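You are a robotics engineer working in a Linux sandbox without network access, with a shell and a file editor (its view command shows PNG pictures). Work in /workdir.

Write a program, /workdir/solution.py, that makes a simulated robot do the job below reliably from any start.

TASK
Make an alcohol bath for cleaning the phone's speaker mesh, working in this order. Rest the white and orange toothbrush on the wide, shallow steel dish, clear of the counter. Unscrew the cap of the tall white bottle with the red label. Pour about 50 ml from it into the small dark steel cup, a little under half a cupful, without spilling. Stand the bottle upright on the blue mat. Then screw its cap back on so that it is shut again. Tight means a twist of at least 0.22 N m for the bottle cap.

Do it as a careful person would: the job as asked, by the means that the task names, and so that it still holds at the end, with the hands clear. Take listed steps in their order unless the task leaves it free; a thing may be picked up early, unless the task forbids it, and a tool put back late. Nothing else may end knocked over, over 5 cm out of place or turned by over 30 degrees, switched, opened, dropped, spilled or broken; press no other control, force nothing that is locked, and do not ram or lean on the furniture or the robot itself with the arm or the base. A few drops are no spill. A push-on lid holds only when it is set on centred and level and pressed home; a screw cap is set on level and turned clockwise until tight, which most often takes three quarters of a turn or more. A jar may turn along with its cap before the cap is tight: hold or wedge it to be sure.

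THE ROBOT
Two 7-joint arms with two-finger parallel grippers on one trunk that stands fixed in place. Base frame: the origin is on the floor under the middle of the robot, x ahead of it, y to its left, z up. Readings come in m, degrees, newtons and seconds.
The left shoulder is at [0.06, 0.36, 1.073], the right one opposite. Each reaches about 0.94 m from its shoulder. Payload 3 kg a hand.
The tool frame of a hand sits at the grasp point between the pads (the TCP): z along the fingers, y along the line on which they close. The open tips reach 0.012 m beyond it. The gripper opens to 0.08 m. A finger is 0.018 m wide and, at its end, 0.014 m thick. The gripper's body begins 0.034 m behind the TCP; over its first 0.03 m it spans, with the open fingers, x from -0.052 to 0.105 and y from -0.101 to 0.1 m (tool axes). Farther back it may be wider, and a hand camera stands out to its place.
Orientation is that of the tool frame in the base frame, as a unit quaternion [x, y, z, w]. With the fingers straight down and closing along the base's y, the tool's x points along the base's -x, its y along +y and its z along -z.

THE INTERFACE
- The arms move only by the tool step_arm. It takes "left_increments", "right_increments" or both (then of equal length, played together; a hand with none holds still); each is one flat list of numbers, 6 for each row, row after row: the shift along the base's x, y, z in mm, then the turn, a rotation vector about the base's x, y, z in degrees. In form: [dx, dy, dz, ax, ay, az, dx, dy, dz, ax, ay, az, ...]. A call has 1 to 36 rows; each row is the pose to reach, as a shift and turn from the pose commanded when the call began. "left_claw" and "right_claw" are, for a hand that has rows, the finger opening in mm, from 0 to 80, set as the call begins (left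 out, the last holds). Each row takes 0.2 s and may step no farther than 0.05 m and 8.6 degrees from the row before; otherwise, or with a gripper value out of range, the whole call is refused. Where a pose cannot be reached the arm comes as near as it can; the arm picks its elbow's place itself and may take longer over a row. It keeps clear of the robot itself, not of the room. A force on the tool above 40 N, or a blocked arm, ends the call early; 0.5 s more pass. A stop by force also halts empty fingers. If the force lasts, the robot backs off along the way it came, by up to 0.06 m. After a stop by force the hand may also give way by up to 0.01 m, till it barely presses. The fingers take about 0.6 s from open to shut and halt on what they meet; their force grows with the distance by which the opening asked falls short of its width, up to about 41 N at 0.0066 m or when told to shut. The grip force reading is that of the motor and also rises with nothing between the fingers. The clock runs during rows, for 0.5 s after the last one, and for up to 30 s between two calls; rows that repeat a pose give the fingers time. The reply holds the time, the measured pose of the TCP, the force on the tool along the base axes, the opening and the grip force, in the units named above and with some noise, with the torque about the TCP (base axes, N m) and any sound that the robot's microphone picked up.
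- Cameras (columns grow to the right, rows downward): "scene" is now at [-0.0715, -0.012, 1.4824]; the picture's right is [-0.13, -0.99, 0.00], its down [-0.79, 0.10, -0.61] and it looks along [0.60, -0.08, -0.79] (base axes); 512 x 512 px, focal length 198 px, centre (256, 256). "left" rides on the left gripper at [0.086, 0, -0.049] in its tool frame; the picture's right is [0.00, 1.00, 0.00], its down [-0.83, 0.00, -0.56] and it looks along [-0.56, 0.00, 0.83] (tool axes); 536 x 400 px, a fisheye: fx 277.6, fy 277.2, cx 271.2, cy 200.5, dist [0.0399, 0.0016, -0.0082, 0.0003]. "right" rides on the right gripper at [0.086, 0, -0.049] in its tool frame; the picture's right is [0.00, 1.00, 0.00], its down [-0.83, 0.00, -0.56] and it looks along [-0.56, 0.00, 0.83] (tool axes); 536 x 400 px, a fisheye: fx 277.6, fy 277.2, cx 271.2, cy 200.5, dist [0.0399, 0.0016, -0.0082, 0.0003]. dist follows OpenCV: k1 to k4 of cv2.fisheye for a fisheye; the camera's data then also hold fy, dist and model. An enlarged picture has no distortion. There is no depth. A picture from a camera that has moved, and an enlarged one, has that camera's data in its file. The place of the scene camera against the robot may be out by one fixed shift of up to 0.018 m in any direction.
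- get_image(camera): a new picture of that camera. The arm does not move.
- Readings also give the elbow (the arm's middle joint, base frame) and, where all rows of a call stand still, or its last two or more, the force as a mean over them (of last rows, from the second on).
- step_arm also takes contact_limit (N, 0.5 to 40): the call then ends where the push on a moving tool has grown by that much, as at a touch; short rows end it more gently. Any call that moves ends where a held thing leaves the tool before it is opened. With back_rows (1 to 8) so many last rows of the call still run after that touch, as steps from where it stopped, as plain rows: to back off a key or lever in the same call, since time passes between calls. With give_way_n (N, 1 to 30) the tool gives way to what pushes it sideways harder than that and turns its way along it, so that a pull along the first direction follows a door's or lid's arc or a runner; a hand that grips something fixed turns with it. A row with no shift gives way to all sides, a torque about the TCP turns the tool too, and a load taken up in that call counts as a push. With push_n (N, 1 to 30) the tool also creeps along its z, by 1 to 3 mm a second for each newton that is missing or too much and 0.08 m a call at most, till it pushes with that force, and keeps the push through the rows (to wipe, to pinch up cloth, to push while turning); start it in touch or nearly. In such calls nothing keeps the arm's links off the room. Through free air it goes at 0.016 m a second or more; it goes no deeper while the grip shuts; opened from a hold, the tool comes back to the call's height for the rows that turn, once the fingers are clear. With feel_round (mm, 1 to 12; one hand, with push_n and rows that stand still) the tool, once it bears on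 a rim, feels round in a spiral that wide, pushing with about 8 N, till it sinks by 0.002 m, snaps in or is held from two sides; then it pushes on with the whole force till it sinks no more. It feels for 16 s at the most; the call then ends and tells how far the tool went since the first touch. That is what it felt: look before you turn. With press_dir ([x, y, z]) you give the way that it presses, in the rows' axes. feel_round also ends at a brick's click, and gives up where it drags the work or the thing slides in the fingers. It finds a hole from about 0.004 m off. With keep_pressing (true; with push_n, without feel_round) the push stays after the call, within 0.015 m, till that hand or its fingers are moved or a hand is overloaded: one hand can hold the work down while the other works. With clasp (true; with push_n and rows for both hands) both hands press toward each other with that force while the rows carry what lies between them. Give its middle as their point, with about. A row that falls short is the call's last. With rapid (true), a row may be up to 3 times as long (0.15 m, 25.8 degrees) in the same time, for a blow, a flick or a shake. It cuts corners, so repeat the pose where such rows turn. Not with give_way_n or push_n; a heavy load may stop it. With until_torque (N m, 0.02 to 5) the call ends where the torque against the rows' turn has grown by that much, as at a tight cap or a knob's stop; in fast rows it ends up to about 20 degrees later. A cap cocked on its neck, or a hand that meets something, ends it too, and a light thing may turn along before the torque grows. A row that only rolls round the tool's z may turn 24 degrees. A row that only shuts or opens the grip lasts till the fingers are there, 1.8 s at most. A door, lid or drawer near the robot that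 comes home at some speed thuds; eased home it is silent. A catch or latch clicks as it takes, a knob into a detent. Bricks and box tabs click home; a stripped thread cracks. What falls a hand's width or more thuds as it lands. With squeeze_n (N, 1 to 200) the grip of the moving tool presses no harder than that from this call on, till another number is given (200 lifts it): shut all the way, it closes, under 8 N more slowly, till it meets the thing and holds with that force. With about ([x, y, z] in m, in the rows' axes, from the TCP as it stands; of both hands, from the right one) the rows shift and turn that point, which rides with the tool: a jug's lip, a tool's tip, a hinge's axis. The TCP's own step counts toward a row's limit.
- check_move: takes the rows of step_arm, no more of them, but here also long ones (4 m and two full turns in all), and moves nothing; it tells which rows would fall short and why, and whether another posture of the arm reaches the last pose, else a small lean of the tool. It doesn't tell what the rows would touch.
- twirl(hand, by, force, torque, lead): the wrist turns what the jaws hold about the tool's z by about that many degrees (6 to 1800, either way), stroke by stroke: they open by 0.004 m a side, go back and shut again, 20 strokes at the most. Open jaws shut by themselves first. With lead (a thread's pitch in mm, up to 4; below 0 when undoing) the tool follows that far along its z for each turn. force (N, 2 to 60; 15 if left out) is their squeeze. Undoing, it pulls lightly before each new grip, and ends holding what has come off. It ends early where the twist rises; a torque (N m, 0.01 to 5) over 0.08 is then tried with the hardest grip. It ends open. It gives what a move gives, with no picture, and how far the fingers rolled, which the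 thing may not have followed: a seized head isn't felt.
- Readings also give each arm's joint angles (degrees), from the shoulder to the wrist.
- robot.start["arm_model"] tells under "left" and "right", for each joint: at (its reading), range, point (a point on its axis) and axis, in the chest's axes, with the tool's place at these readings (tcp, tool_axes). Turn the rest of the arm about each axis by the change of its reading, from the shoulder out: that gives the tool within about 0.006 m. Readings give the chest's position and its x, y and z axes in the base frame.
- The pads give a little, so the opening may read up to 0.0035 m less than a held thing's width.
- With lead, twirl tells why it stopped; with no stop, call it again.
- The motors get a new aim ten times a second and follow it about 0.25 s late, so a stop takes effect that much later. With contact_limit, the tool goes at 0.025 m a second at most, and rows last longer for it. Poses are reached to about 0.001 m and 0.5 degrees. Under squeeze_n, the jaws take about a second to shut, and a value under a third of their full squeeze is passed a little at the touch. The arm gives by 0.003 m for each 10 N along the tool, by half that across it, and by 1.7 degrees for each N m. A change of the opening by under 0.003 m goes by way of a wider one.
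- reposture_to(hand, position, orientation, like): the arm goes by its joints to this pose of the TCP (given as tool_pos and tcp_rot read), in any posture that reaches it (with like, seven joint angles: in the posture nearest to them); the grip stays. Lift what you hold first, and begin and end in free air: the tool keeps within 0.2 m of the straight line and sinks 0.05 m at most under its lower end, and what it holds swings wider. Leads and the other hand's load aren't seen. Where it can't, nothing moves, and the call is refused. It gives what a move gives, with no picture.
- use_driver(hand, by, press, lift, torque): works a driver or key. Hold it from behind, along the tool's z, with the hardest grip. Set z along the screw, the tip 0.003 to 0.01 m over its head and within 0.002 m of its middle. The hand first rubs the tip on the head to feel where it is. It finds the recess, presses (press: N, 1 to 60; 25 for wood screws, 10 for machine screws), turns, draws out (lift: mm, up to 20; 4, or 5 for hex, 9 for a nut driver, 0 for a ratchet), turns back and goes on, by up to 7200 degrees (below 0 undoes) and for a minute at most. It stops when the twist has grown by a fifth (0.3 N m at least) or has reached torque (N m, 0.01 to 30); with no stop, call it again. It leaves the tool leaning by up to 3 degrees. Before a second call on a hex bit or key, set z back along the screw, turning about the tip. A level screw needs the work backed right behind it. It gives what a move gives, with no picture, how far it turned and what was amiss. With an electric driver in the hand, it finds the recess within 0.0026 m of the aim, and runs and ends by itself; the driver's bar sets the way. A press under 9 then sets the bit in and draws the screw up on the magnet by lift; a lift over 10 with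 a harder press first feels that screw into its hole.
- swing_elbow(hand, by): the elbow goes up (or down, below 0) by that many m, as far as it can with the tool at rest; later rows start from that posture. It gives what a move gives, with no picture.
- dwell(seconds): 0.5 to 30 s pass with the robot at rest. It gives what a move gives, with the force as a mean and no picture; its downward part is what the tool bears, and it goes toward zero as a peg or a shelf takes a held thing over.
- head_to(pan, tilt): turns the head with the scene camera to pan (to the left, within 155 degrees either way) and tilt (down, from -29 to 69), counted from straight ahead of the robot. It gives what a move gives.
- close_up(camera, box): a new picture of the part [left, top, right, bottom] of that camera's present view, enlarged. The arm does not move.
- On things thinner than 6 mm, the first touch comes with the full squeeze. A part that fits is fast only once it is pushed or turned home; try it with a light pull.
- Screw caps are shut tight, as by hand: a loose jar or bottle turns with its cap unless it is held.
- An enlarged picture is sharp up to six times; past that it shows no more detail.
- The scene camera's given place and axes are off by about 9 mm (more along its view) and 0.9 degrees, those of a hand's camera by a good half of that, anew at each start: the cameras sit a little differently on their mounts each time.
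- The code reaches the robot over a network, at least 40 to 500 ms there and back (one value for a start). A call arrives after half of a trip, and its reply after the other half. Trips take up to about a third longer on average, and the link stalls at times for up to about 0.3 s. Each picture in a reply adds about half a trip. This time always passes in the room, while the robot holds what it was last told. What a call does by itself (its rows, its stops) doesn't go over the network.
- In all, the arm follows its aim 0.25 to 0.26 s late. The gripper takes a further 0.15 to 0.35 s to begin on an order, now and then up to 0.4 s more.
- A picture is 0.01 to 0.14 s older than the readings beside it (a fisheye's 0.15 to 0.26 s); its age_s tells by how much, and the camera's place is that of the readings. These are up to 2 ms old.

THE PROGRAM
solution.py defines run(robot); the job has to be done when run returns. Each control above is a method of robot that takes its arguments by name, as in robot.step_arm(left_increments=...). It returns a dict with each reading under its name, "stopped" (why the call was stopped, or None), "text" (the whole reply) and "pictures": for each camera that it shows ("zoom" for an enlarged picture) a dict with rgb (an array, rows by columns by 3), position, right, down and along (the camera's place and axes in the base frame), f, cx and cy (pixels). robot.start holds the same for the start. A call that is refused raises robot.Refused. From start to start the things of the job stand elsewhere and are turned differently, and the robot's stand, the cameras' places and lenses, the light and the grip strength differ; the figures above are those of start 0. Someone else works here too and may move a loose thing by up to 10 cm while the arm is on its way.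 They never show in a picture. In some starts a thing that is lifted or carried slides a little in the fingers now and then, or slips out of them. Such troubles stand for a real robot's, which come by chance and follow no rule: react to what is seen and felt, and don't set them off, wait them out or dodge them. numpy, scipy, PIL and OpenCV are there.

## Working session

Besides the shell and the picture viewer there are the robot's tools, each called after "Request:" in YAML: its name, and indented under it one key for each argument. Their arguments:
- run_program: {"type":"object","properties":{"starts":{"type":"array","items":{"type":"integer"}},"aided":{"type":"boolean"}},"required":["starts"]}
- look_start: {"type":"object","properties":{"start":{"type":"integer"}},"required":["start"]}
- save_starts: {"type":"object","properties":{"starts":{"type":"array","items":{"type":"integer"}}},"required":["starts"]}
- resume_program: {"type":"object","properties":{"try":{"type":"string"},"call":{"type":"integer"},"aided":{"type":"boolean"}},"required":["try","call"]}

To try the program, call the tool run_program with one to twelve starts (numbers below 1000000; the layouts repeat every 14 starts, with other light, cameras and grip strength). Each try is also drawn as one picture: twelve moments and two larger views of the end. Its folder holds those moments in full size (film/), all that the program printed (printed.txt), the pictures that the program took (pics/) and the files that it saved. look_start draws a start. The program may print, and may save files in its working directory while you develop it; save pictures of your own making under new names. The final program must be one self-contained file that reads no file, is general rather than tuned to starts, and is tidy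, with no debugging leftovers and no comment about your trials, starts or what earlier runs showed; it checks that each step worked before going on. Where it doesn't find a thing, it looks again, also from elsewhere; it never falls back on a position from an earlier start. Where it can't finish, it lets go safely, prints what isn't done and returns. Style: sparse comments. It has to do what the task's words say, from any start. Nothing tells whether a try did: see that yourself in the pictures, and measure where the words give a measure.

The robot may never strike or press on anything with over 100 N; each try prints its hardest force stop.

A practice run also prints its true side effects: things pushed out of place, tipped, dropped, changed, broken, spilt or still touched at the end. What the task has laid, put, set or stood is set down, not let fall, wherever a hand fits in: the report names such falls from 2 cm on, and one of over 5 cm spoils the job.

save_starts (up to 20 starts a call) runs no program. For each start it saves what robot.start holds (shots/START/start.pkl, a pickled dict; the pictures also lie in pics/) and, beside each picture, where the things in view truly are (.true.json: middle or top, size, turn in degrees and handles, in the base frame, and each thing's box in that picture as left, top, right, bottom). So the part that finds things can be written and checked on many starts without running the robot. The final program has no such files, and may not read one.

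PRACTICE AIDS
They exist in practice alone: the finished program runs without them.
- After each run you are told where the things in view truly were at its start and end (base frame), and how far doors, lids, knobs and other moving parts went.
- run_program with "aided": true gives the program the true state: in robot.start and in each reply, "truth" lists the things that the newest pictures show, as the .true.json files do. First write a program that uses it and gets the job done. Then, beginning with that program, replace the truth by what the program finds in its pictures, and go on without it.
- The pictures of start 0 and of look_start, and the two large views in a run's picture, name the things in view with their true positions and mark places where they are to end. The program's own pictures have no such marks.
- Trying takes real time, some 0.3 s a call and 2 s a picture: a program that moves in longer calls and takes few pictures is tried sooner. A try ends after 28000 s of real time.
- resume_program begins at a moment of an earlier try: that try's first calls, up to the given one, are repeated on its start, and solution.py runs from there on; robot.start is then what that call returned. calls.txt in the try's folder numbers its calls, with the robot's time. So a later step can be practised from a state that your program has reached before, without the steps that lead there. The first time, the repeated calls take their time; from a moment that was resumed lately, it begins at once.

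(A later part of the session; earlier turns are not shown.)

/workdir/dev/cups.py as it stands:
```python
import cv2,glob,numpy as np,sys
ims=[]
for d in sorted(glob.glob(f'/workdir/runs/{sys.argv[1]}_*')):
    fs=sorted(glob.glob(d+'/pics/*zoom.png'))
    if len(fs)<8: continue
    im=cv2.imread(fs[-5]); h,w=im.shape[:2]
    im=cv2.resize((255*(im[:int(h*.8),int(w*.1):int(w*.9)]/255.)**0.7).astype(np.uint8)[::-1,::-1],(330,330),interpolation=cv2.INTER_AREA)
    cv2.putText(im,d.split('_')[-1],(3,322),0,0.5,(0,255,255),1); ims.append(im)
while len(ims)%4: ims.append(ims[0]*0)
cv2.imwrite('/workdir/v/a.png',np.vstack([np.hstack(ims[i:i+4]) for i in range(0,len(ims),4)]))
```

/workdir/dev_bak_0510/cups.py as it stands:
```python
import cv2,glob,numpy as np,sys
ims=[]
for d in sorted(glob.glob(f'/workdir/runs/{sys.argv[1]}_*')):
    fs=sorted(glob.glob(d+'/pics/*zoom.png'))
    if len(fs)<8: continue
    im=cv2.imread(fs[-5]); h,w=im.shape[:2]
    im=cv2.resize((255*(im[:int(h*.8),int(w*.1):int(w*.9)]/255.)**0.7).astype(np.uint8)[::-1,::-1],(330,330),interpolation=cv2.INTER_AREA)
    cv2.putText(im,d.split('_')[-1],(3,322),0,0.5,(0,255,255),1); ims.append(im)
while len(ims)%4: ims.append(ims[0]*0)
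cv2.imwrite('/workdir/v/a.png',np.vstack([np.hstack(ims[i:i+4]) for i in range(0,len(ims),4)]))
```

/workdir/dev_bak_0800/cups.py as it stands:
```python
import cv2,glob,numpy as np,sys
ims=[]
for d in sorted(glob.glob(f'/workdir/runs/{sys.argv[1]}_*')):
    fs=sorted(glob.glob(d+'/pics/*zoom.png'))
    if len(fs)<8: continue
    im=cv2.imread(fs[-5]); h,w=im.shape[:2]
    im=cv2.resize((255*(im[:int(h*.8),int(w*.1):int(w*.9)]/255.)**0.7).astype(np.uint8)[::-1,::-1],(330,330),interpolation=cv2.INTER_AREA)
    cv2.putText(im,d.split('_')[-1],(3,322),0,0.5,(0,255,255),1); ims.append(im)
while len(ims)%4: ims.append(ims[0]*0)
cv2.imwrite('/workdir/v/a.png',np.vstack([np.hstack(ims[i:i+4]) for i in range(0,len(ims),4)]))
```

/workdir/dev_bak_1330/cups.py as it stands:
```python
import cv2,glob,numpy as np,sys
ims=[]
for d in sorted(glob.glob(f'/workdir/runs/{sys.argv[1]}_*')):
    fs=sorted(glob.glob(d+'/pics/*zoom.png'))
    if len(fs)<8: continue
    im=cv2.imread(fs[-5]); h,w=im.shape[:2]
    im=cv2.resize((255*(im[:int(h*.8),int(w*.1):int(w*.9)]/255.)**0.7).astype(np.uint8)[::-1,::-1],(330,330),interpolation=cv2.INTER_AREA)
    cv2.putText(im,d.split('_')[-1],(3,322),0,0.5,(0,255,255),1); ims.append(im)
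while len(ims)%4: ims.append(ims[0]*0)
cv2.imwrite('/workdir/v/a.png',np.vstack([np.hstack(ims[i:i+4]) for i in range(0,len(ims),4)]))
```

Request:
run_program:
  starts: [504,505,506,507,508,509,510,511,512,513,514,515]

```text
start 504: the program ran to its end; ended at 714 s after 312 calls; force stops 0; side effects: none; picture: runs/039_start504/film.png
truly, at the start (base frame, m): toothbrush middle [0.556, 0.033, 0.809], turned -113.0 degrees; steel parts dish middle [0.85, 0.11, 0.821], turned -90.0 degrees; alcohol bottle middle [0.545, -0.196, 0.893], turned -27.0 degrees; steel rinse cup middle [0.573, -0.346, 0.826], turned -151.0 degrees; silicone repair mat middle [0.628, 0.137, 0.802], turned -90.0 degrees; bottle cap middle [0.545, -0.196, 0.98], turned -27.0 degrees; pry pick middle [0.621, 0.243, 0.802], turned -80.0 degrees; red lead middle [0.726, -0.298, 0.805]
truly, at the end (base frame, m): toothbrush middle [0.879, 0.101, 0.836], turned 166.0 degrees; steel parts dish middle [0.85, 0.11, 0.821], turned -90.0 degrees; alcohol bottle middle [0.63, 0.135, 0.895], turned 8.0 degrees; steel rinse cup middle [0.573, -0.346, 0.826], turned -151.0 degrees; silicone repair mat middle [0.628, 0.137, 0.802], turned -90.0 degrees; bottle cap middle [0.63, 0.135, 0.982], turned 158.0 degrees; sim tray middle [0.722, 0.136, 0.803], turned -100.0 degrees; sim card middle [0.721, 0.137, 0.803], turned -101.0 degrees; pink screwdriver middle [0.748, 0.068, 0.806], turned 83.0 degrees; pink swivel cap middle [0.755, 0.123, 0.808], turned to 0.0 degrees (shut 0.0, open 360.0); pry pick middle [0.622, 0.243, 0.802], turned -80.0 degrees; glue tube middle [0.758, -0.049, 0.809], turned -165.0 degrees; tape roll middle [0.808, 0.004, 0.816], turned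 -31.0 degrees; phone back cover middle [0.73, 0.223, 0.808], turned 94.0 degrees; microfibre cloth middle [0.687, -0.125, 0.805]; opened phone middle [0.569, 0.39, 0.81], turned -80.0 degrees
truly, parts that move: pink swivel cap turns from 0 (shut) to 360 (open) degrees: -0 at the start, -0 to -0 on the way, 0 at the end
Done: the cup holds about 48 ml.

start 505: the program ran to its end; ended at 724 s after 264 calls; force stops 0; side effects: none; picture: runs/039_start505/film.png
truly, at the start (base frame, m): toothbrush middle [0.506, 0.033, 0.809], turned -113.0 degrees; steel parts dish middle [0.8, 0.11, 0.821], turned -90.0 degrees; alcohol bottle middle [0.487, -0.173, 0.893], turned -174.0 degrees; steel rinse cup middle [0.53, -0.338, 0.826], turned 124.0 degrees; silicone repair mat middle [0.578, 0.137, 0.802], turned -90.0 degrees; bottle cap middle [0.487, -0.173, 0.98], turned -174.0 degrees; black wrapper middle [0.637, -0.199, 0.8]; red lead middle [0.676, -0.298, 0.805]; microfibre cloth middle [0.638, -0.124, 0.805]; camera module middle [0.675, -0.149, 0.806], turned -115.0 degrees; battery pack middle [0.726, -0.326, 0.815], turned -37.0 degrees; old battery middle [0.69, -0.132, 0.802], turned -124.0 degrees; short lead middle [0.732, -0.283, 0.803]; sim tray middle [0.671, 0.136, 0.803], turned -100.0 degrees; main board middle [0.55, -0.53, 0.801], turned -78.0 degrees; pink swivel cap middle [0.705, 0.123, 0.808], turned to -0.0 degrees (shut 0.0, open 360.0)
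truly, at the end (base frame, m): toothbrush middle [0.837, 0.096, 0.838], turned 164.0 degrees; steel parts dish middle [0.8, 0.11, 0.821], turned -90.0 degrees; alcohol bottle middle [0.577, 0.134, 0.895], turned -157.0 degrees; steel rinse cup middle [0.53, -0.338, 0.826], turned 124.0 degrees; silicone repair mat middle [0.578, 0.137, 0.802], turned -90.0 degrees; bottle cap middle [0.577, 0.134, 0.982], turned 157.0 degrees; sim tray middle [0.671, 0.136, 0.803], turned -100.0 degrees; pink screwdriver middle [0.698, 0.068, 0.806], turned 83.0 degrees; sim card middle [0.671, 0.137, 0.803], turned -101.0 degrees; pink swivel cap middle [0.705, 0.123, 0.808], turned to -0.0 degrees (shut 0.0, open 360.0); glue tube middle [0.708, -0.049, 0.809], turned -165.0 degrees; pry pick middle [0.571, 0.243, 0.802], turned -80.0 degrees; tape roll middle [0.758, 0.004, 0.816], turned -31.0 degrees; phone back cover middle [0.68, 0.223, 0.808], turned 94.0 degrees; microfibre cloth middle [0.638, -0.124, 0.805]; old battery middle [0.69, -0.132, 0.802], turned -124.0 degrees
truly, parts that move: pink swivel cap turns from 0 (shut) to 360 (open) degrees: -0 at the start, -0 to -0 on the way, -0 at the end
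Done: the cup holds about 48 ml.

start 506: the program ran to its end; ended at 737 s after 298 calls; force stops 0; side effects: none; picture: runs/039_start506/film.png
truly, at the start (base frame, m): toothbrush middle [0.506, 0.033, 0.809], turned -113.0 degrees; steel parts dish middle [0.8, 0.11, 0.821], turned -90.0 degrees; alcohol bottle middle [0.519, -0.372, 0.893], turned 136.0 degrees; steel rinse cup middle [0.679, -0.454, 0.826], turned -33.0 degrees; silicone repair mat middle [0.578, 0.137, 0.802], turned -90.0 degrees; bottle cap middle [0.519, -0.372, 0.98], turned 136.0 degrees; glue tube middle [0.708, -0.049, 0.809], turned -165.0 degrees; main board middle [0.55, -0.53, 0.801], turned -78.0 degrees; pink screwdriver middle [0.698, 0.068, 0.806], turned 83.0 degrees; microfibre cloth middle [0.637, -0.125, 0.805]; tape roll middle [0.758, 0.004, 0.816], turned -31.0 degrees; sim tray middle [0.671, 0.136, 0.803], turned -100.0 degrees; pink swivel cap middle [0.705, 0.123, 0.808], turned to -0.0 degrees (shut 0.0, open 360.0); red lead middle [0.676, -0.298, 0.805]; camera module middle [0.675, -0.149, 0.806], turned -115.0 degrees; old battery middle [0.69, -0.132, 0.802], turned -124.0 degrees
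truly, at the end (base frame, m): toothbrush middle [0.837, 0.091, 0.839], turned 164.0 degrees; steel parts dish middle [0.8, 0.11, 0.821], turned -90.0 degrees; alcohol bottle middle [0.576, 0.135, 0.895], turned 172.0 degrees; steel rinse cup middle [0.679, -0.454, 0.826], turned -33.0 degrees; silicone repair mat middle [0.578, 0.137, 0.802], turned -90.0 degrees; bottle cap middle [0.576, 0.135, 0.982], turned 150.0 degrees; sim tray middle [0.671, 0.136, 0.803], turned -100.0 degrees; sim card middle [0.671, 0.137, 0.803], turned -101.0 degrees; pink screwdriver middle [0.698, 0.068, 0.806], turned 83.0 degrees; pink swivel cap middle [0.705, 0.123, 0.808], turned to -0.0 degrees (shut 0.0, open 360.0); glue tube middle [0.708, -0.049, 0.809], turned -165.0 degrees; pry pick middle [0.571, 0.243, 0.802], turned -80.0 degrees; tape roll middle [0.758, 0.004, 0.816], turned -31.0 degrees; phone back cover middle [0.68, 0.223, 0.808], turned 94.0 degrees; microfibre cloth middle [0.637, -0.125, 0.805]; opened phone middle [0.519, 0.39, 0.81], turned -80.0 degrees
truly, parts that move: pink swivel cap turns from 0 (shut) to 360 (open) degrees: -0 at the start, -0 to -0 on the way, -0 at the end; third left small parts cabinet drawer slides from 0 (shut) to 125 (open) mm: 0 at the start, 0 to 0 on the way, 0 at the end; second left small parts cabinet drawer slides from 0 (shut) to 125 (open) mm: 0 at the start, 0 to 0 on the way, 0 at the end; bottom left small parts cabinet drawer slides from 0 (shut) to 125 (open) mm: 0 at the start, 0 to 0 on the way, 0 at the end
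Done: the cup holds about 48 ml.

start 507: the program ran to its end; ended at 674 s after 284 calls; force stops 0; side effects: none; picture: runs/039_start507/film.png
truly, at the start (base frame, m): toothbrush middle [0.556, -0.017, 0.809], turned -113.0 degrees; steel parts dish middle [0.85, 0.06, 0.821], turned -90.0 degrees; alcohol bottle middle [0.621, -0.279, 0.893], turned 34.0 degrees; steel rinse cup middle [0.684, -0.479, 0.826], turned 179.0 degrees; silicone repair mat middle [0.628, 0.087, 0.802], turned -90.0 degrees; bottle cap middle [0.621, -0.279, 0.98], turned 34.0 degrees; pry pick middle [0.621, 0.193, 0.802], turned -80.0 degrees
truly, at the end (base frame, m): toothbrush middle [0.886, 0.046, 0.838], turned 162.0 degrees; steel parts dish middle [0.85, 0.06, 0.821], turned -90.0 degrees; alcohol bottle middle [0.605, 0.106, 0.895], turned 62.0 degrees; steel rinse cup middle [0.684, -0.479, 0.826], turned 179.0 degrees; silicone repair mat middle [0.628, 0.087, 0.802], turned -90.0 degrees; bottle cap middle [0.605, 0.106, 0.982], turned -130.0 degrees; sim tray middle [0.722, 0.086, 0.803], turned -100.0 degrees; sim card middle [0.721, 0.087, 0.803], turned -101.0 degrees; pink screwdriver middle [0.748, 0.018, 0.806], turned 83.0 degrees; pry pick middle [0.622, 0.193, 0.802], turned -80.0 degrees; pink swivel cap middle [0.755, 0.073, 0.808], turned to 0.0 degrees (shut 0.0, open 360.0); phone back cover middle [0.73, 0.173, 0.808], turned 94.0 degrees; opened phone middle [0.569, 0.34, 0.81], turned -80.0 degrees; glue tube middle [0.758, -0.099, 0.809], turned -165.0 degrees; tape roll middle [0.808, -0.046, 0.816], turned -31.0 degrees; microfibre cloth middle [0.687, -0.175, 0.805]
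truly, parts that move: pink swivel cap turns from 0 (shut) to 360 (open) degrees: -0 at the start, -0 to -0 on the way, 0 at the end; green swivel cap turns from 0 (shut) to 360 (open) degrees: 0 at the start, 0 to 0 on the way, 0 at the end
Done: the cup holds about 52 ml.

start 508: the program ran to its end; ended at 639 s after 268 calls; force stops 0; side effects: none; picture: runs/039_start508/film.png
truly, at the start (base frame, m): toothbrush middle [0.506, 0.033, 0.809], turned -113.0 degrees; steel parts dish middle [0.8, 0.11, 0.821], turned -90.0 degrees; alcohol bottle middle [0.535, -0.125, 0.893], turned 84.0 degrees; steel rinse cup middle [0.517, -0.384, 0.826], turned -152.0 degrees; silicone repair mat middle [0.578, 0.137, 0.802], turned -90.0 degrees; bottle cap middle [0.535, -0.125, 0.98], turned 84.0 degrees; red lead middle [0.676, -0.298, 0.805]; battery pack middle [0.725, -0.326, 0.815], turned -37.0 degrees; black wrapper middle [0.637, -0.199, 0.8]; phone back cover middle [0.68, 0.223, 0.808], turned 94.0 degrees; short lead middle [0.732, -0.283, 0.803]; pry pick middle [0.571, 0.243, 0.802], turned -80.0 degrees; sim tray middle [0.671, 0.136, 0.803], turned -100.0 degrees; camera module middle [0.675, -0.149, 0.806], turned -115.0 degrees; speaker mesh middle [0.517, -0.384, 0.805], turned -152.0 degrees; teal phone middle [0.756, -0.214, 0.806], turned -89.0 degrees
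truly, at the end (base frame, m): toothbrush middle [0.835, 0.096, 0.837], turned 164.0 degrees; steel parts dish middle [0.8, 0.11, 0.821], turned -90.0 degrees; alcohol bottle middle [0.577, 0.136, 0.895], turned 102.0 degrees; steel rinse cup middle [0.517, -0.384, 0.826], turned -152.0 degrees; silicone repair mat middle [0.578, 0.137, 0.802], turned -90.0 degrees; bottle cap middle [0.577, 0.136, 0.982], turned 68.0 degrees; sim tray middle [0.671, 0.136, 0.803], turned -100.0 degrees; pink screwdriver middle [0.698, 0.068, 0.806], turned 83.0 degrees; sim card middle [0.671, 0.137, 0.803], turned -101.0 degrees; pink swivel cap middle [0.705, 0.123, 0.808], turned to 0.0 degrees (shut 0.0, open 360.0); glue tube middle [0.708, -0.049, 0.809], turned -165.0 degrees; pry pick middle [0.571, 0.243, 0.802], turned -80.0 degrees; tape roll middle [0.758, 0.004, 0.816], turned -31.0 degrees; phone back cover middle [0.68, 0.223, 0.808], turned 94.0 degrees; microfibre cloth middle [0.637, -0.125, 0.805]; old battery middle [0.69, -0.132, 0.802], turned -124.0 degrees
truly, parts that move: pink swivel cap turns from 0 (shut) to 360 (open) degrees: -0 at the start, -0 to -0 on the way, 0 at the end
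Done: the cup holds about 48 ml.

start 509: the program ran to its end; ended at 641 s after 269 calls; force stops 0; side effects: none; picture: runs/039_start509/film.png
truly, at the start (base frame, m): toothbrush middle [0.456, 0.033, 0.809], turned -113.0 degrees; steel parts dish middle [0.75, 0.11, 0.821], turned -90.0 degrees; alcohol bottle middle [0.467, -0.353, 0.893], turned -1.0 degrees; steel rinse cup middle [0.57, -0.446, 0.826], turned 126.0 degrees; silicone repair mat middle [0.528, 0.137, 0.802], turned -90.0 degrees; bottle cap middle [0.467, -0.353, 0.98], turned -1.0 degrees; main board middle [0.5, -0.53, 0.801], turned -78.0 degrees; pink screwdriver middle [0.648, 0.068, 0.806], turned 83.0 degrees; sim tray middle [0.621, 0.136, 0.803], turned -100.0 degrees; pink swivel cap middle [0.655, 0.123, 0.808], turned to -0.0 degrees (shut 0.0, open 360.0); glue tube middle [0.658, -0.049, 0.809], turned -165.0 degrees; microfibre cloth middle [0.588, -0.124, 0.805]; tape roll middle [0.708, 0.004, 0.816], turned -31.0 degrees; pry pick middle [0.521, 0.243, 0.802], turned -80.0 degrees; camera module middle [0.625, -0.149, 0.806], turned -115.0 degrees; old battery middle [0.64, -0.132, 0.802], turned -124.0 degrees
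truly, at the end (base frame, m): toothbrush middle [0.789, 0.096, 0.839], turned 163.0 degrees; steel parts dish middle [0.75, 0.11, 0.821], turned -90.0 degrees; alcohol bottle middle [0.525, 0.136, 0.895], turned 27.0 degrees; steel rinse cup middle [0.57, -0.446, 0.826], turned 126.0 degrees; silicone repair mat middle [0.528, 0.137, 0.802], turned -90.0 degrees; bottle cap middle [0.525, 0.136, 0.982], turned -177.0 degrees; sim tray middle [0.621, 0.136, 0.803], turned -100.0 degrees; sim card middle [0.621, 0.137, 0.803], turned -101.0 degrees; pink screwdriver middle [0.648, 0.068, 0.806], turned 83.0 degrees; pink swivel cap middle [0.655, 0.123, 0.808], turned to -0.0 degrees (shut 0.0, open 360.0); glue tube middle [0.658, -0.049, 0.809], turned -165.0 degrees; pry pick middle [0.521, 0.243, 0.802], turned -80.0 degrees; tape roll middle [0.708, 0.004, 0.816], turned -31.0 degrees; phone back cover middle [0.63, 0.223, 0.808], turned 94.0 degrees; microfibre cloth middle [0.588, -0.124, 0.805]; old battery middle [0.64, -0.132, 0.802], turned -124.0 degrees
truly, parts that move: pink swivel cap turns from 0 (shut) to 360 (open) degrees: -0 at the start, -0 to -0 on the way, -0 at the end
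Done: the cup holds about 49 ml.

start 510: the program ran to its end; ended at 757 s after 282 calls; force stops 0; side effects: none; picture: runs/039_start510/film.png
truly, at the start (base frame, m): toothbrush middle [0.506, -0.017, 0.809], turned -113.0 degrees; steel parts dish middle [0.8, 0.06, 0.821], turned -90.0 degrees; alcohol bottle middle [0.553, -0.226, 0.893], turned 9.0 degrees; steel rinse cup middle [0.56, -0.355, 0.826], turned -60.0 degrees; silicone repair mat middle [0.578, 0.087, 0.802], turned -90.0 degrees; bottle cap middle [0.553, -0.226, 0.98], turned 9.0 degrees; sim tray middle [0.671, 0.086, 0.803], turned -100.0 degrees; pry pick middle [0.571, 0.193, 0.802], turned -80.0 degrees; phone back cover middle [0.68, 0.173, 0.808], turned 94.0 degrees; pink swivel cap middle [0.705, 0.073, 0.808], turned to -0.0 degrees (shut 0.0, open 360.0); pink screwdriver middle [0.698, 0.018, 0.806], turned 83.0 degrees; black wrapper middle [0.637, -0.249, 0.8]; tape roll middle [0.758, -0.046, 0.816], turned -31.0 degrees; microfibre cloth middle [0.637, -0.174, 0.805]; red lead middle [0.676, -0.348, 0.805]; used display pouch middle [0.618, 0.337, 0.806], turned 169.0 degrees
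truly, at the end (base frame, m): toothbrush middle [0.836, 0.045, 0.838], turned 160.0 degrees; steel parts dish middle [0.8, 0.06, 0.821], turned -90.0 degrees; alcohol bottle middle [0.577, 0.083, 0.895], turned 40.0 degrees; steel rinse cup middle [0.56, -0.355, 0.826], turned -60.0 degrees; silicone repair mat middle [0.578, 0.087, 0.802], turned -90.0 degrees; bottle cap middle [0.577, 0.083, 0.982], turned -5.0 degrees; sim tray middle [0.671, 0.086, 0.803], turned -100.0 degrees; pink screwdriver middle [0.698, 0.018, 0.806], turned 83.0 degrees; sim card middle [0.671, 0.087, 0.803], turned -101.0 degrees; pink swivel cap middle [0.705, 0.073, 0.808], turned to 0.0 degrees (shut 0.0, open 360.0); glue tube middle [0.708, -0.099, 0.809], turned -165.0 degrees; pry pick middle [0.571, 0.193, 0.802], turned -80.0 degrees; tape roll middle [0.758, -0.046, 0.816], turned -31.0 degrees; phone back cover middle [0.68, 0.173, 0.808], turned 94.0 degrees; microfibre cloth middle [0.638, -0.174, 0.805]; opened phone middle [0.519, 0.34, 0.81], turned -80.0 degrees
truly, parts that move: pink swivel cap turns from 0 (shut) to 360 (open) degrees: -0 at the start, -0 to -0 on the way, 0 at the end
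Done: the cup holds about 58 ml.

start 511: the program ran to its end; ended at 613 s after 258 calls; force stops 0; side effects: none; picture: runs/039_start511/film.png
truly, at the start (base frame, m): toothbrush middle [0.506, -0.017, 0.809], turned -113.0 degrees; steel parts dish middle [0.8, 0.06, 0.821], turned -90.0 degrees; alcohol bottle middle [0.501, -0.328, 0.893], turned 71.0 degrees; steel rinse cup middle [0.594, -0.492, 0.826], turned -153.0 degrees; silicone repair mat middle [0.578, 0.087, 0.802], turned -90.0 degrees; bottle cap middle [0.501, -0.328, 0.98], turned 71.0 degrees; red lead middle [0.676, -0.348, 0.805]; black wrapper middle [0.637, -0.249, 0.8]; main board middle [0.55, -0.58, 0.801], turned -78.0 degrees; battery pack middle [0.726, -0.376, 0.815], turned -37.0 degrees; pry pick middle [0.571, 0.193, 0.802], turned -80.0 degrees; microfibre cloth middle [0.638, -0.174, 0.805]; camera module middle [0.675, -0.199, 0.806], turned -115.0 degrees
truly, at the end (base frame, m): toothbrush middle [0.83, 0.048, 0.837], turned 161.0 degrees; steel parts dish middle [0.8, 0.06, 0.821], turned -90.0 degrees; alcohol bottle middle [0.576, 0.085, 0.895], turned 101.0 degrees; steel rinse cup middle [0.594, -0.492, 0.826], turned -153.0 degrees; silicone repair mat middle [0.578, 0.087, 0.802], turned -90.0 degrees; bottle cap middle [0.576, 0.085, 0.982], turned -107.0 degrees; sim tray middle [0.671, 0.086, 0.803], turned -100.0 degrees; pink screwdriver middle [0.698, 0.018, 0.806], turned 83.0 degrees; sim card middle [0.671, 0.087, 0.803], turned -101.0 degrees; pink swivel cap middle [0.705, 0.073, 0.808], turned to -0.0 degrees (shut 0.0, open 360.0); glue tube middle [0.708, -0.099, 0.809], turned -165.0 degrees; pry pick middle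 [0.571, 0.193, 0.802], turned -80.0 degrees; tape roll middle [0.758, -0.046, 0.816], turned -31.0 degrees; phone back cover middle [0.68, 0.173, 0.808], turned 94.0 degrees; microfibre cloth middle [0.638, -0.174, 0.805]; opened phone middle [0.519, 0.34, 0.81], turned -80.0 degrees
truly, parts that move: pink swivel cap turns from 0 (shut) to 360 (open) degrees: -0 at the start, -0 to -0 on the way, -0 at the end; red swivel cap turns from 0 (shut) to 360 (open) degrees: 0.1 at the start, 0.1 to 0.1 on the way, 0.1 at the end; green swivel cap turns from 0 (shut) to 360 (open) degrees: 0 at the start, 0 to 0 on the way, 0 at the end
Done: the cup holds about 49 ml.

start 512: the program ran to its end; ended at 686 s after 271 calls; force stops 0; side effects: none; picture: runs/039_start512/film.png
truly, at the start (base frame, m): toothbrush middle [0.506, 0.033, 0.809], turned -113.0 degrees; steel parts dish middle [0.8, 0.11, 0.821], turned -90.0 degrees; alcohol bottle middle [0.516, -0.173, 0.893], turned -114.0 degrees; steel rinse cup middle [0.494, -0.304, 0.826], turned 15.0 degrees; silicone repair mat middle [0.578, 0.137, 0.802], turned -90.0 degrees; bottle cap middle [0.516, -0.173, 0.98], turned -114.0 degrees; sim tray middle [0.671, 0.136, 0.803], turned -100.0 degrees; pink swivel cap middle [0.705, 0.123, 0.808], turned to -0.0 degrees (shut 0.0, open 360.0); speaker mesh middle [0.494, -0.304, 0.805], turned 15.0 degrees; pink screwdriver middle [0.698, 0.068, 0.806], turned 83.0 degrees; pry pick middle [0.571, 0.243, 0.802], turned -80.0 degrees; phone back cover middle [0.68, 0.223, 0.808], turned 94.0 degrees; tape roll middle [0.758, 0.004, 0.816], turned -31.0 degrees; black wrapper middle [0.637, -0.199, 0.8]; glue tube middle [0.708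, -0.049, 0.809], turned -165.0 degrees; red lead middle [0.676, -0.298, 0.805]
truly, at the end (base frame, m): toothbrush middle [0.827, 0.102, 0.835], turned 165.0 degrees; steel parts dish middle [0.8, 0.11, 0.821], turned -90.0 degrees; alcohol bottle middle [0.58, 0.13, 0.895], turned -107.0 degrees; steel rinse cup middle [0.494, -0.304, 0.826], turned 15.0 degrees; silicone repair mat middle [0.578, 0.137, 0.802], turned -90.0 degrees; bottle cap middle [0.58, 0.13, 0.982], turned 39.0 degrees; sim tray middle [0.671, 0.136, 0.803], turned -100.0 degrees; sim card middle [0.671, 0.137, 0.803], turned -101.0 degrees; pink screwdriver middle [0.698, 0.068, 0.806], turned 83.0 degrees; pink swivel cap middle [0.705, 0.123, 0.808], turned to 0.0 degrees (shut 0.0, open 360.0); pry pick middle [0.571, 0.243, 0.802], turned -80.0 degrees; glue tube middle [0.708, -0.049, 0.809], turned -165.0 degrees; tape roll middle [0.758, 0.004, 0.816], turned -31.0 degrees; phone back cover middle [0.68, 0.223, 0.808], turned 94.0 degrees; microfibre cloth middle [0.637, -0.125, 0.805]; opened phone middle [0.519, 0.39, 0.81], turned -80.0 degrees
truly, parts that move: pink swivel cap turns from 0 (shut) to 360 (open) degrees: -0 at the start, -0 to -0 on the way, 0 at the end
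Done: the cup holds about 46 ml.

start 513: the program ran to its end; ended at 711 s after 273 calls; force stops 0; side effects: none; picture: runs/039_start513/film.png
truly, at the start (base frame, m): toothbrush middle [0.556, 0.033, 0.809], turned -113.0 degrees; steel parts dish middle [0.85, 0.11, 0.821], turned -90.0 degrees; alcohol bottle middle [0.571, -0.182, 0.893], turned 39.0 degrees; steel rinse cup middle [0.588, -0.412, 0.826], turned -75.0 degrees; silicone repair mat middle [0.628, 0.137, 0.802], turned -90.0 degrees; bottle cap middle [0.571, -0.182, 0.98], turned 39.0 degrees; speaker mesh middle [0.588, -0.412, 0.805], turned -75.0 degrees; red lead middle [0.726, -0.298, 0.805]; black wrapper middle [0.687, -0.199, 0.8]; pry pick middle [0.621, 0.243, 0.802], turned -80.0 degrees; battery pack middle [0.776, -0.326, 0.815], turned -37.0 degrees; sim tray middle [0.721, 0.136, 0.803], turned -100.0 degrees; main board middle [0.6, -0.53, 0.801], turned -78.0 degrees; short lead middle [0.782, -0.283, 0.803]; microfibre cloth middle [0.688, -0.124, 0.805]; camera module middle [0.725, -0.149, 0.806], turned -115.0 degrees
truly, at the end (base frame, m): toothbrush middle [0.878, 0.099, 0.836], turned 166.0 degrees; steel parts dish middle [0.85, 0.11, 0.821], turned -90.0 degrees; alcohol bottle middle [0.625, 0.135, 0.895], turned 75.0 degrees; steel rinse cup middle [0.588, -0.412, 0.826], turned -75.0 degrees; silicone repair mat middle [0.628, 0.137, 0.802], turned -90.0 degrees; bottle cap middle [0.625, 0.135, 0.982], turned -132.0 degrees; sim tray middle [0.721, 0.136, 0.803], turned -99.0 degrees; pink screwdriver middle [0.748, 0.068, 0.806], turned 83.0 degrees; sim card middle [0.721, 0.137, 0.803], turned -101.0 degrees; pink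 swivel cap middle [0.755, 0.123, 0.808], turned to 0.0 degrees (shut 0.0, open 360.0); glue tube middle [0.758, -0.049, 0.809], turned -165.0 degrees; pry pick middle [0.621, 0.243, 0.802], turned -80.0 degrees; tape roll middle [0.808, 0.004, 0.816], turned -31.0 degrees; phone back cover middle [0.73, 0.223, 0.808], turned 94.0 degrees; microfibre cloth middle [0.688, -0.124, 0.805]; old battery middle [0.74, -0.132, 0.802], turned -124.0 degrees
truly, parts that move: pink swivel cap turns from 0 (shut) to 360 (open) degrees: -0 at the start, -0 to -0 on the way, 0 at the end
Done: the cup holds about 48 ml.

start 514: the program ran to its end; ended at 644 s after 267 calls; force stops 0; side effects: none; picture: runs/039_start514/film.png
truly, at the start (base frame, m): toothbrush middle [0.556, 0.033, 0.809], turned -113.0 degrees; steel parts dish middle [0.85, 0.11, 0.821], turned -90.0 degrees; alcohol bottle middle [0.597, -0.227, 0.893], turned 112.0 degrees; steel rinse cup middle [0.538, -0.451, 0.826], turned 113.0 degrees; silicone repair mat middle [0.628, 0.137, 0.802], turned -90.0 degrees; bottle cap middle [0.597, -0.227, 0.98], turned 112.0 degrees; pry pick middle [0.621, 0.243, 0.802], turned -80.0 degrees; sim tray middle [0.721, 0.136, 0.803], turned -100.0 degrees; phone back cover middle [0.73, 0.223, 0.808], turned 94.0 degrees; pink swivel cap middle [0.755, 0.123, 0.808], turned to -0.0 degrees (shut 0.0, open 360.0); pink screwdriver middle [0.748, 0.068, 0.806], turned 83.0 degrees; red lead middle [0.726, -0.298, 0.805]; black wrapper middle [0.687, -0.199, 0.8]; opened phone middle [0.569, 0.39, 0.811], turned -80.0 degrees; main board middle [0.6, -0.53, 0.801], turned -78.0 degrees
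truly, at the end (base frame, m): toothbrush middle [0.89, 0.097, 0.839], turned 165.0 degrees; steel parts dish middle [0.85, 0.11, 0.821], turned -90.0 degrees; alcohol bottle middle [0.628, 0.133, 0.895], turned 142.0 degrees; steel rinse cup middle [0.538, -0.451, 0.826], turned 113.0 degrees; silicone repair mat middle [0.628, 0.137, 0.802], turned -90.0 degrees; bottle cap middle [0.628, 0.133, 0.982], turned -56.0 degrees; sim tray middle [0.721, 0.136, 0.803], turned -100.0 degrees; pink screwdriver middle [0.748, 0.068, 0.806], turned 83.0 degrees; sim card middle [0.721, 0.137, 0.803], turned -101.0 degrees; pink swivel cap middle [0.755, 0.123, 0.808], turned to -0.0 degrees (shut 0.0, open 360.0); glue tube middle [0.758, -0.049, 0.809], turned -165.0 degrees; pry pick middle [0.621, 0.243, 0.802], turned -80.0 degrees; tape roll middle [0.808, 0.004, 0.816], turned -31.0 degrees; phone back cover middle [0.73, 0.223, 0.808], turned 94.0 degrees; microfibre cloth middle [0.688, -0.124, 0.805]; old battery middle [0.74, -0.132, 0.802], turned -124.0 degrees
truly, parts that move: pink swivel cap turns from 0 (shut) to 360 (open) degrees: -0 at the start, -0 to -0 on the way, -0 at the end
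Done: the cup holds about 50 ml.

start 515: the program ran to its end; ended at 684 s after 265 calls; force stops 0; side effects: none; picture: runs/039_start515/film.png
truly, at the start (base frame, m): toothbrush middle [0.506, -0.017, 0.809], turned -113.0 degrees; steel parts dish middle [0.8, 0.06, 0.821], turned -90.0 degrees; alcohol bottle middle [0.549, -0.292, 0.893], turned -131.0 degrees; steel rinse cup middle [0.655, -0.516, 0.826], turned 70.0 degrees; silicone repair mat middle [0.578, 0.087, 0.802], turned -90.0 degrees; bottle cap middle [0.549, -0.292, 0.98], turned -131.0 degrees; sim tray middle [0.671, 0.086, 0.803], turned -100.0 degrees; pink swivel cap middle [0.705, 0.073, 0.808], turned to -0.0 degrees (shut 0.0, open 360.0); pink screwdriver middle [0.698, 0.018, 0.806], turned 83.0 degrees; phone back cover middle [0.68, 0.173, 0.808], turned 94.0 degrees; tape roll middle [0.758, -0.046, 0.816], turned -31.0 degrees; pry pick middle [0.571, 0.193, 0.802], turned -80.0 degrees; glue tube middle [0.708, -0.099, 0.809], turned -165.0 degrees; red lead middle [0.676, -0.348, 0.805]; black wrapper middle [0.637, -0.249, 0.8]; microfibre cloth middle [0.637, -0.175, 0.805]
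truly, at the end (base frame, m): toothbrush middle [0.838, 0.042, 0.839], turned 161.0 degrees; steel parts dish middle [0.8, 0.06, 0.821], turned -90.0 degrees; alcohol bottle middle [0.577, 0.087, 0.895], turned -104.0 degrees; steel rinse cup middle [0.655, -0.516, 0.826], turned 70.0 degrees; silicone repair mat middle [0.578, 0.087, 0.802], turned -90.0 degrees; bottle cap middle [0.577, 0.087, 0.982], turned -127.0 degrees; sim tray middle [0.672, 0.086, 0.803], turned -100.0 degrees; pink screwdriver middle [0.698, 0.018, 0.806], turned 83.0 degrees; sim card middle [0.671, 0.087, 0.803], turned -101.0 degrees; pink swivel cap middle [0.705, 0.073, 0.808], turned to 0.0 degrees (shut 0.0, open 360.0); glue tube middle [0.708, -0.099, 0.809], turned -165.0 degrees; pry pick middle [0.572, 0.193, 0.802], turned -80.0 degrees; tape roll middle [0.758, -0.046, 0.816], turned -31.0 degrees; phone back cover middle [0.68, 0.173, 0.808], turned 94.0 degrees; microfibre cloth middle [0.637, -0.175, 0.805]; opened phone middle [0.519, 0.34, 0.81], turned -80.0 degrees
truly, parts that move: pink swivel cap turns from 0 (shut) to 360 (open) degrees: -0 at the start, -0 to -0 on the way, 0 at the end; third left small parts cabinet drawer slides from 0 (shut) to 125 (open) mm: 0 at the start, 0 to 0 on the way, 0 at the end; second left small parts cabinet drawer slides from 0 (shut) to 125 (open) mm: 0 at the start, 0 to 0 on the way, 0 at the end
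Done: the cup holds about 49 ml.
```

```bash
cd /workdir && cmp solution.py solution_039.py && echo same; wc solution.py; python3 dev/cups.py 039; ls
```

```text
same
 1375  7450 62924 solution.py
dev
dev_bak_0250
dev_bak_0510
dev_bak_0800
dev_bak_1330
dev_bak_2340
lg.sh
mk.sh
pics
res.sh
runs
shots
show_truth.py
solution.py
solution_029.py
solution_039.py
start0
sum.sh
v
xp.sh
```

View /workdir/v/a.png

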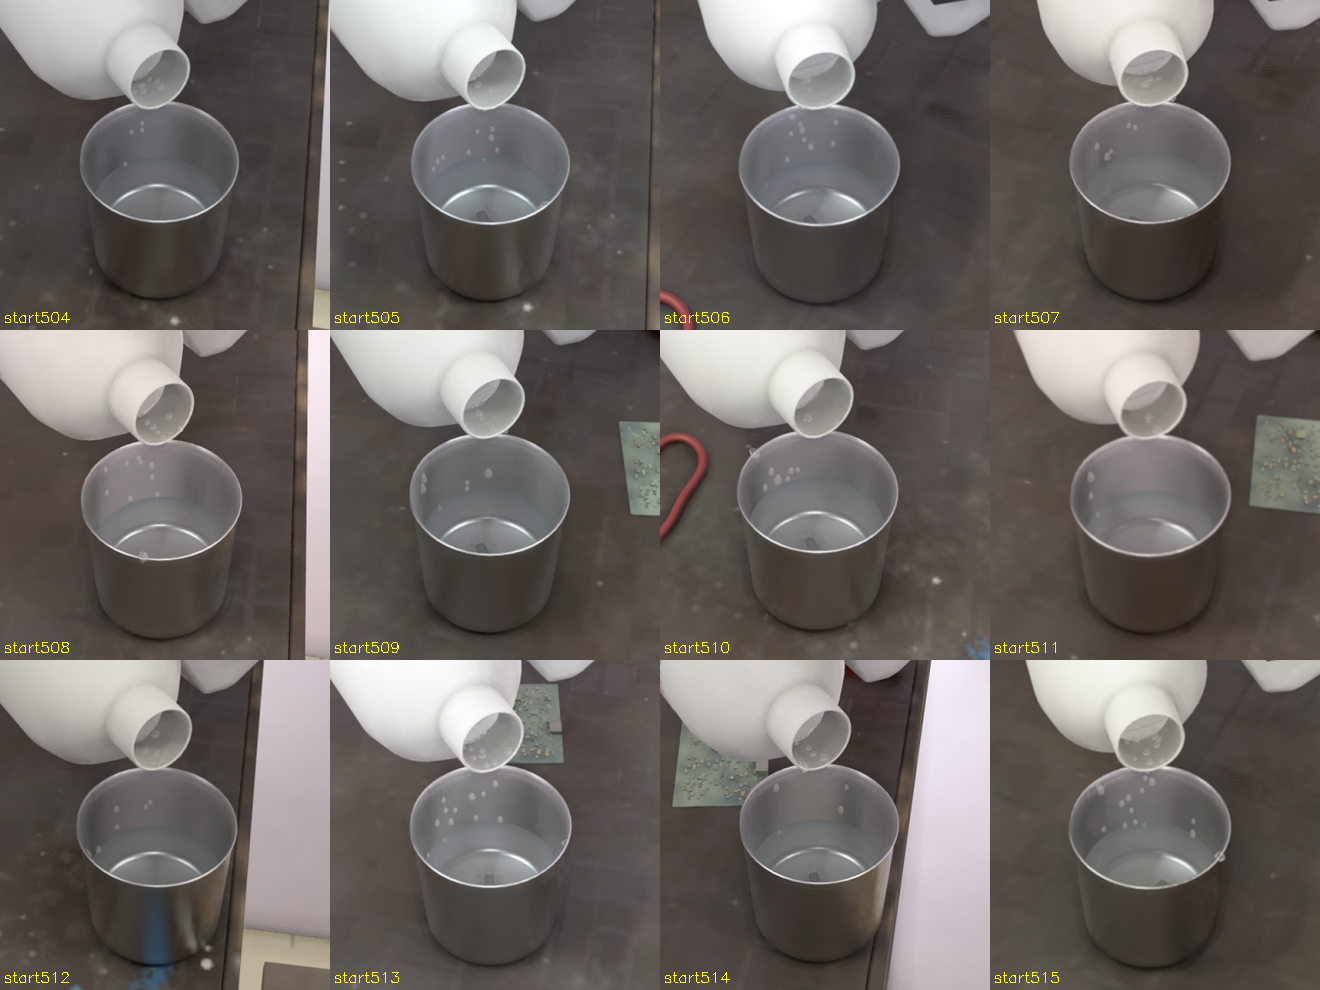

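```bash
cd /workdir && cat dev/cups.py; ls runs | tail -15
```

```text
import cv2,glob,numpy as np,sys
ims=[]
for d in sorted(glob.glob(f'/workdir/runs/{sys.argv[1]}_*')):
    fs=sorted(glob.glob(d+'/pics/*zoom.png'))
    if len(fs)<8: continue
    im=cv2.imread(fs[-5]); h,w=im.shape[:2]
    im=cv2.resize((255*(im[:int(h*.8),int(w*.1):int(w*.9)]/255.)**0.7).astype(np.uint8)[::-1,::-1],(330,330),interpolation=cv2.INTER_AREA)
    cv2.putText(im,d.split('_')[-1],(3,322),0,0.5,(0,255,255),1); ims.append(im)
while len(ims)%4: ims.append(ims[0]*0)
cv2.imwrite('/workdir/v/a.png',np.vstack([np.hstack(ims[i:i+4]) for i in range(0,len(ims),4)]))
036_start307
037_start307
038_start307
039_start504
039_start505
039_start506
039_start507
039_start508
039_start509
039_start510
039_start511
039_start512
039_start513
039_start514
039_start515
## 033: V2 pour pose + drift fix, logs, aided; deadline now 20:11
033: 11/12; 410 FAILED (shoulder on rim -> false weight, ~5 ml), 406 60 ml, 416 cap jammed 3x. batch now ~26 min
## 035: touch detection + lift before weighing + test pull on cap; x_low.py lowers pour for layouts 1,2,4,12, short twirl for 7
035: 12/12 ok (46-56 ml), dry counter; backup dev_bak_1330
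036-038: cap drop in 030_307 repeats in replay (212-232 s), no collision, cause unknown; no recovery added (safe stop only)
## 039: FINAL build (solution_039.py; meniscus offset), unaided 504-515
```

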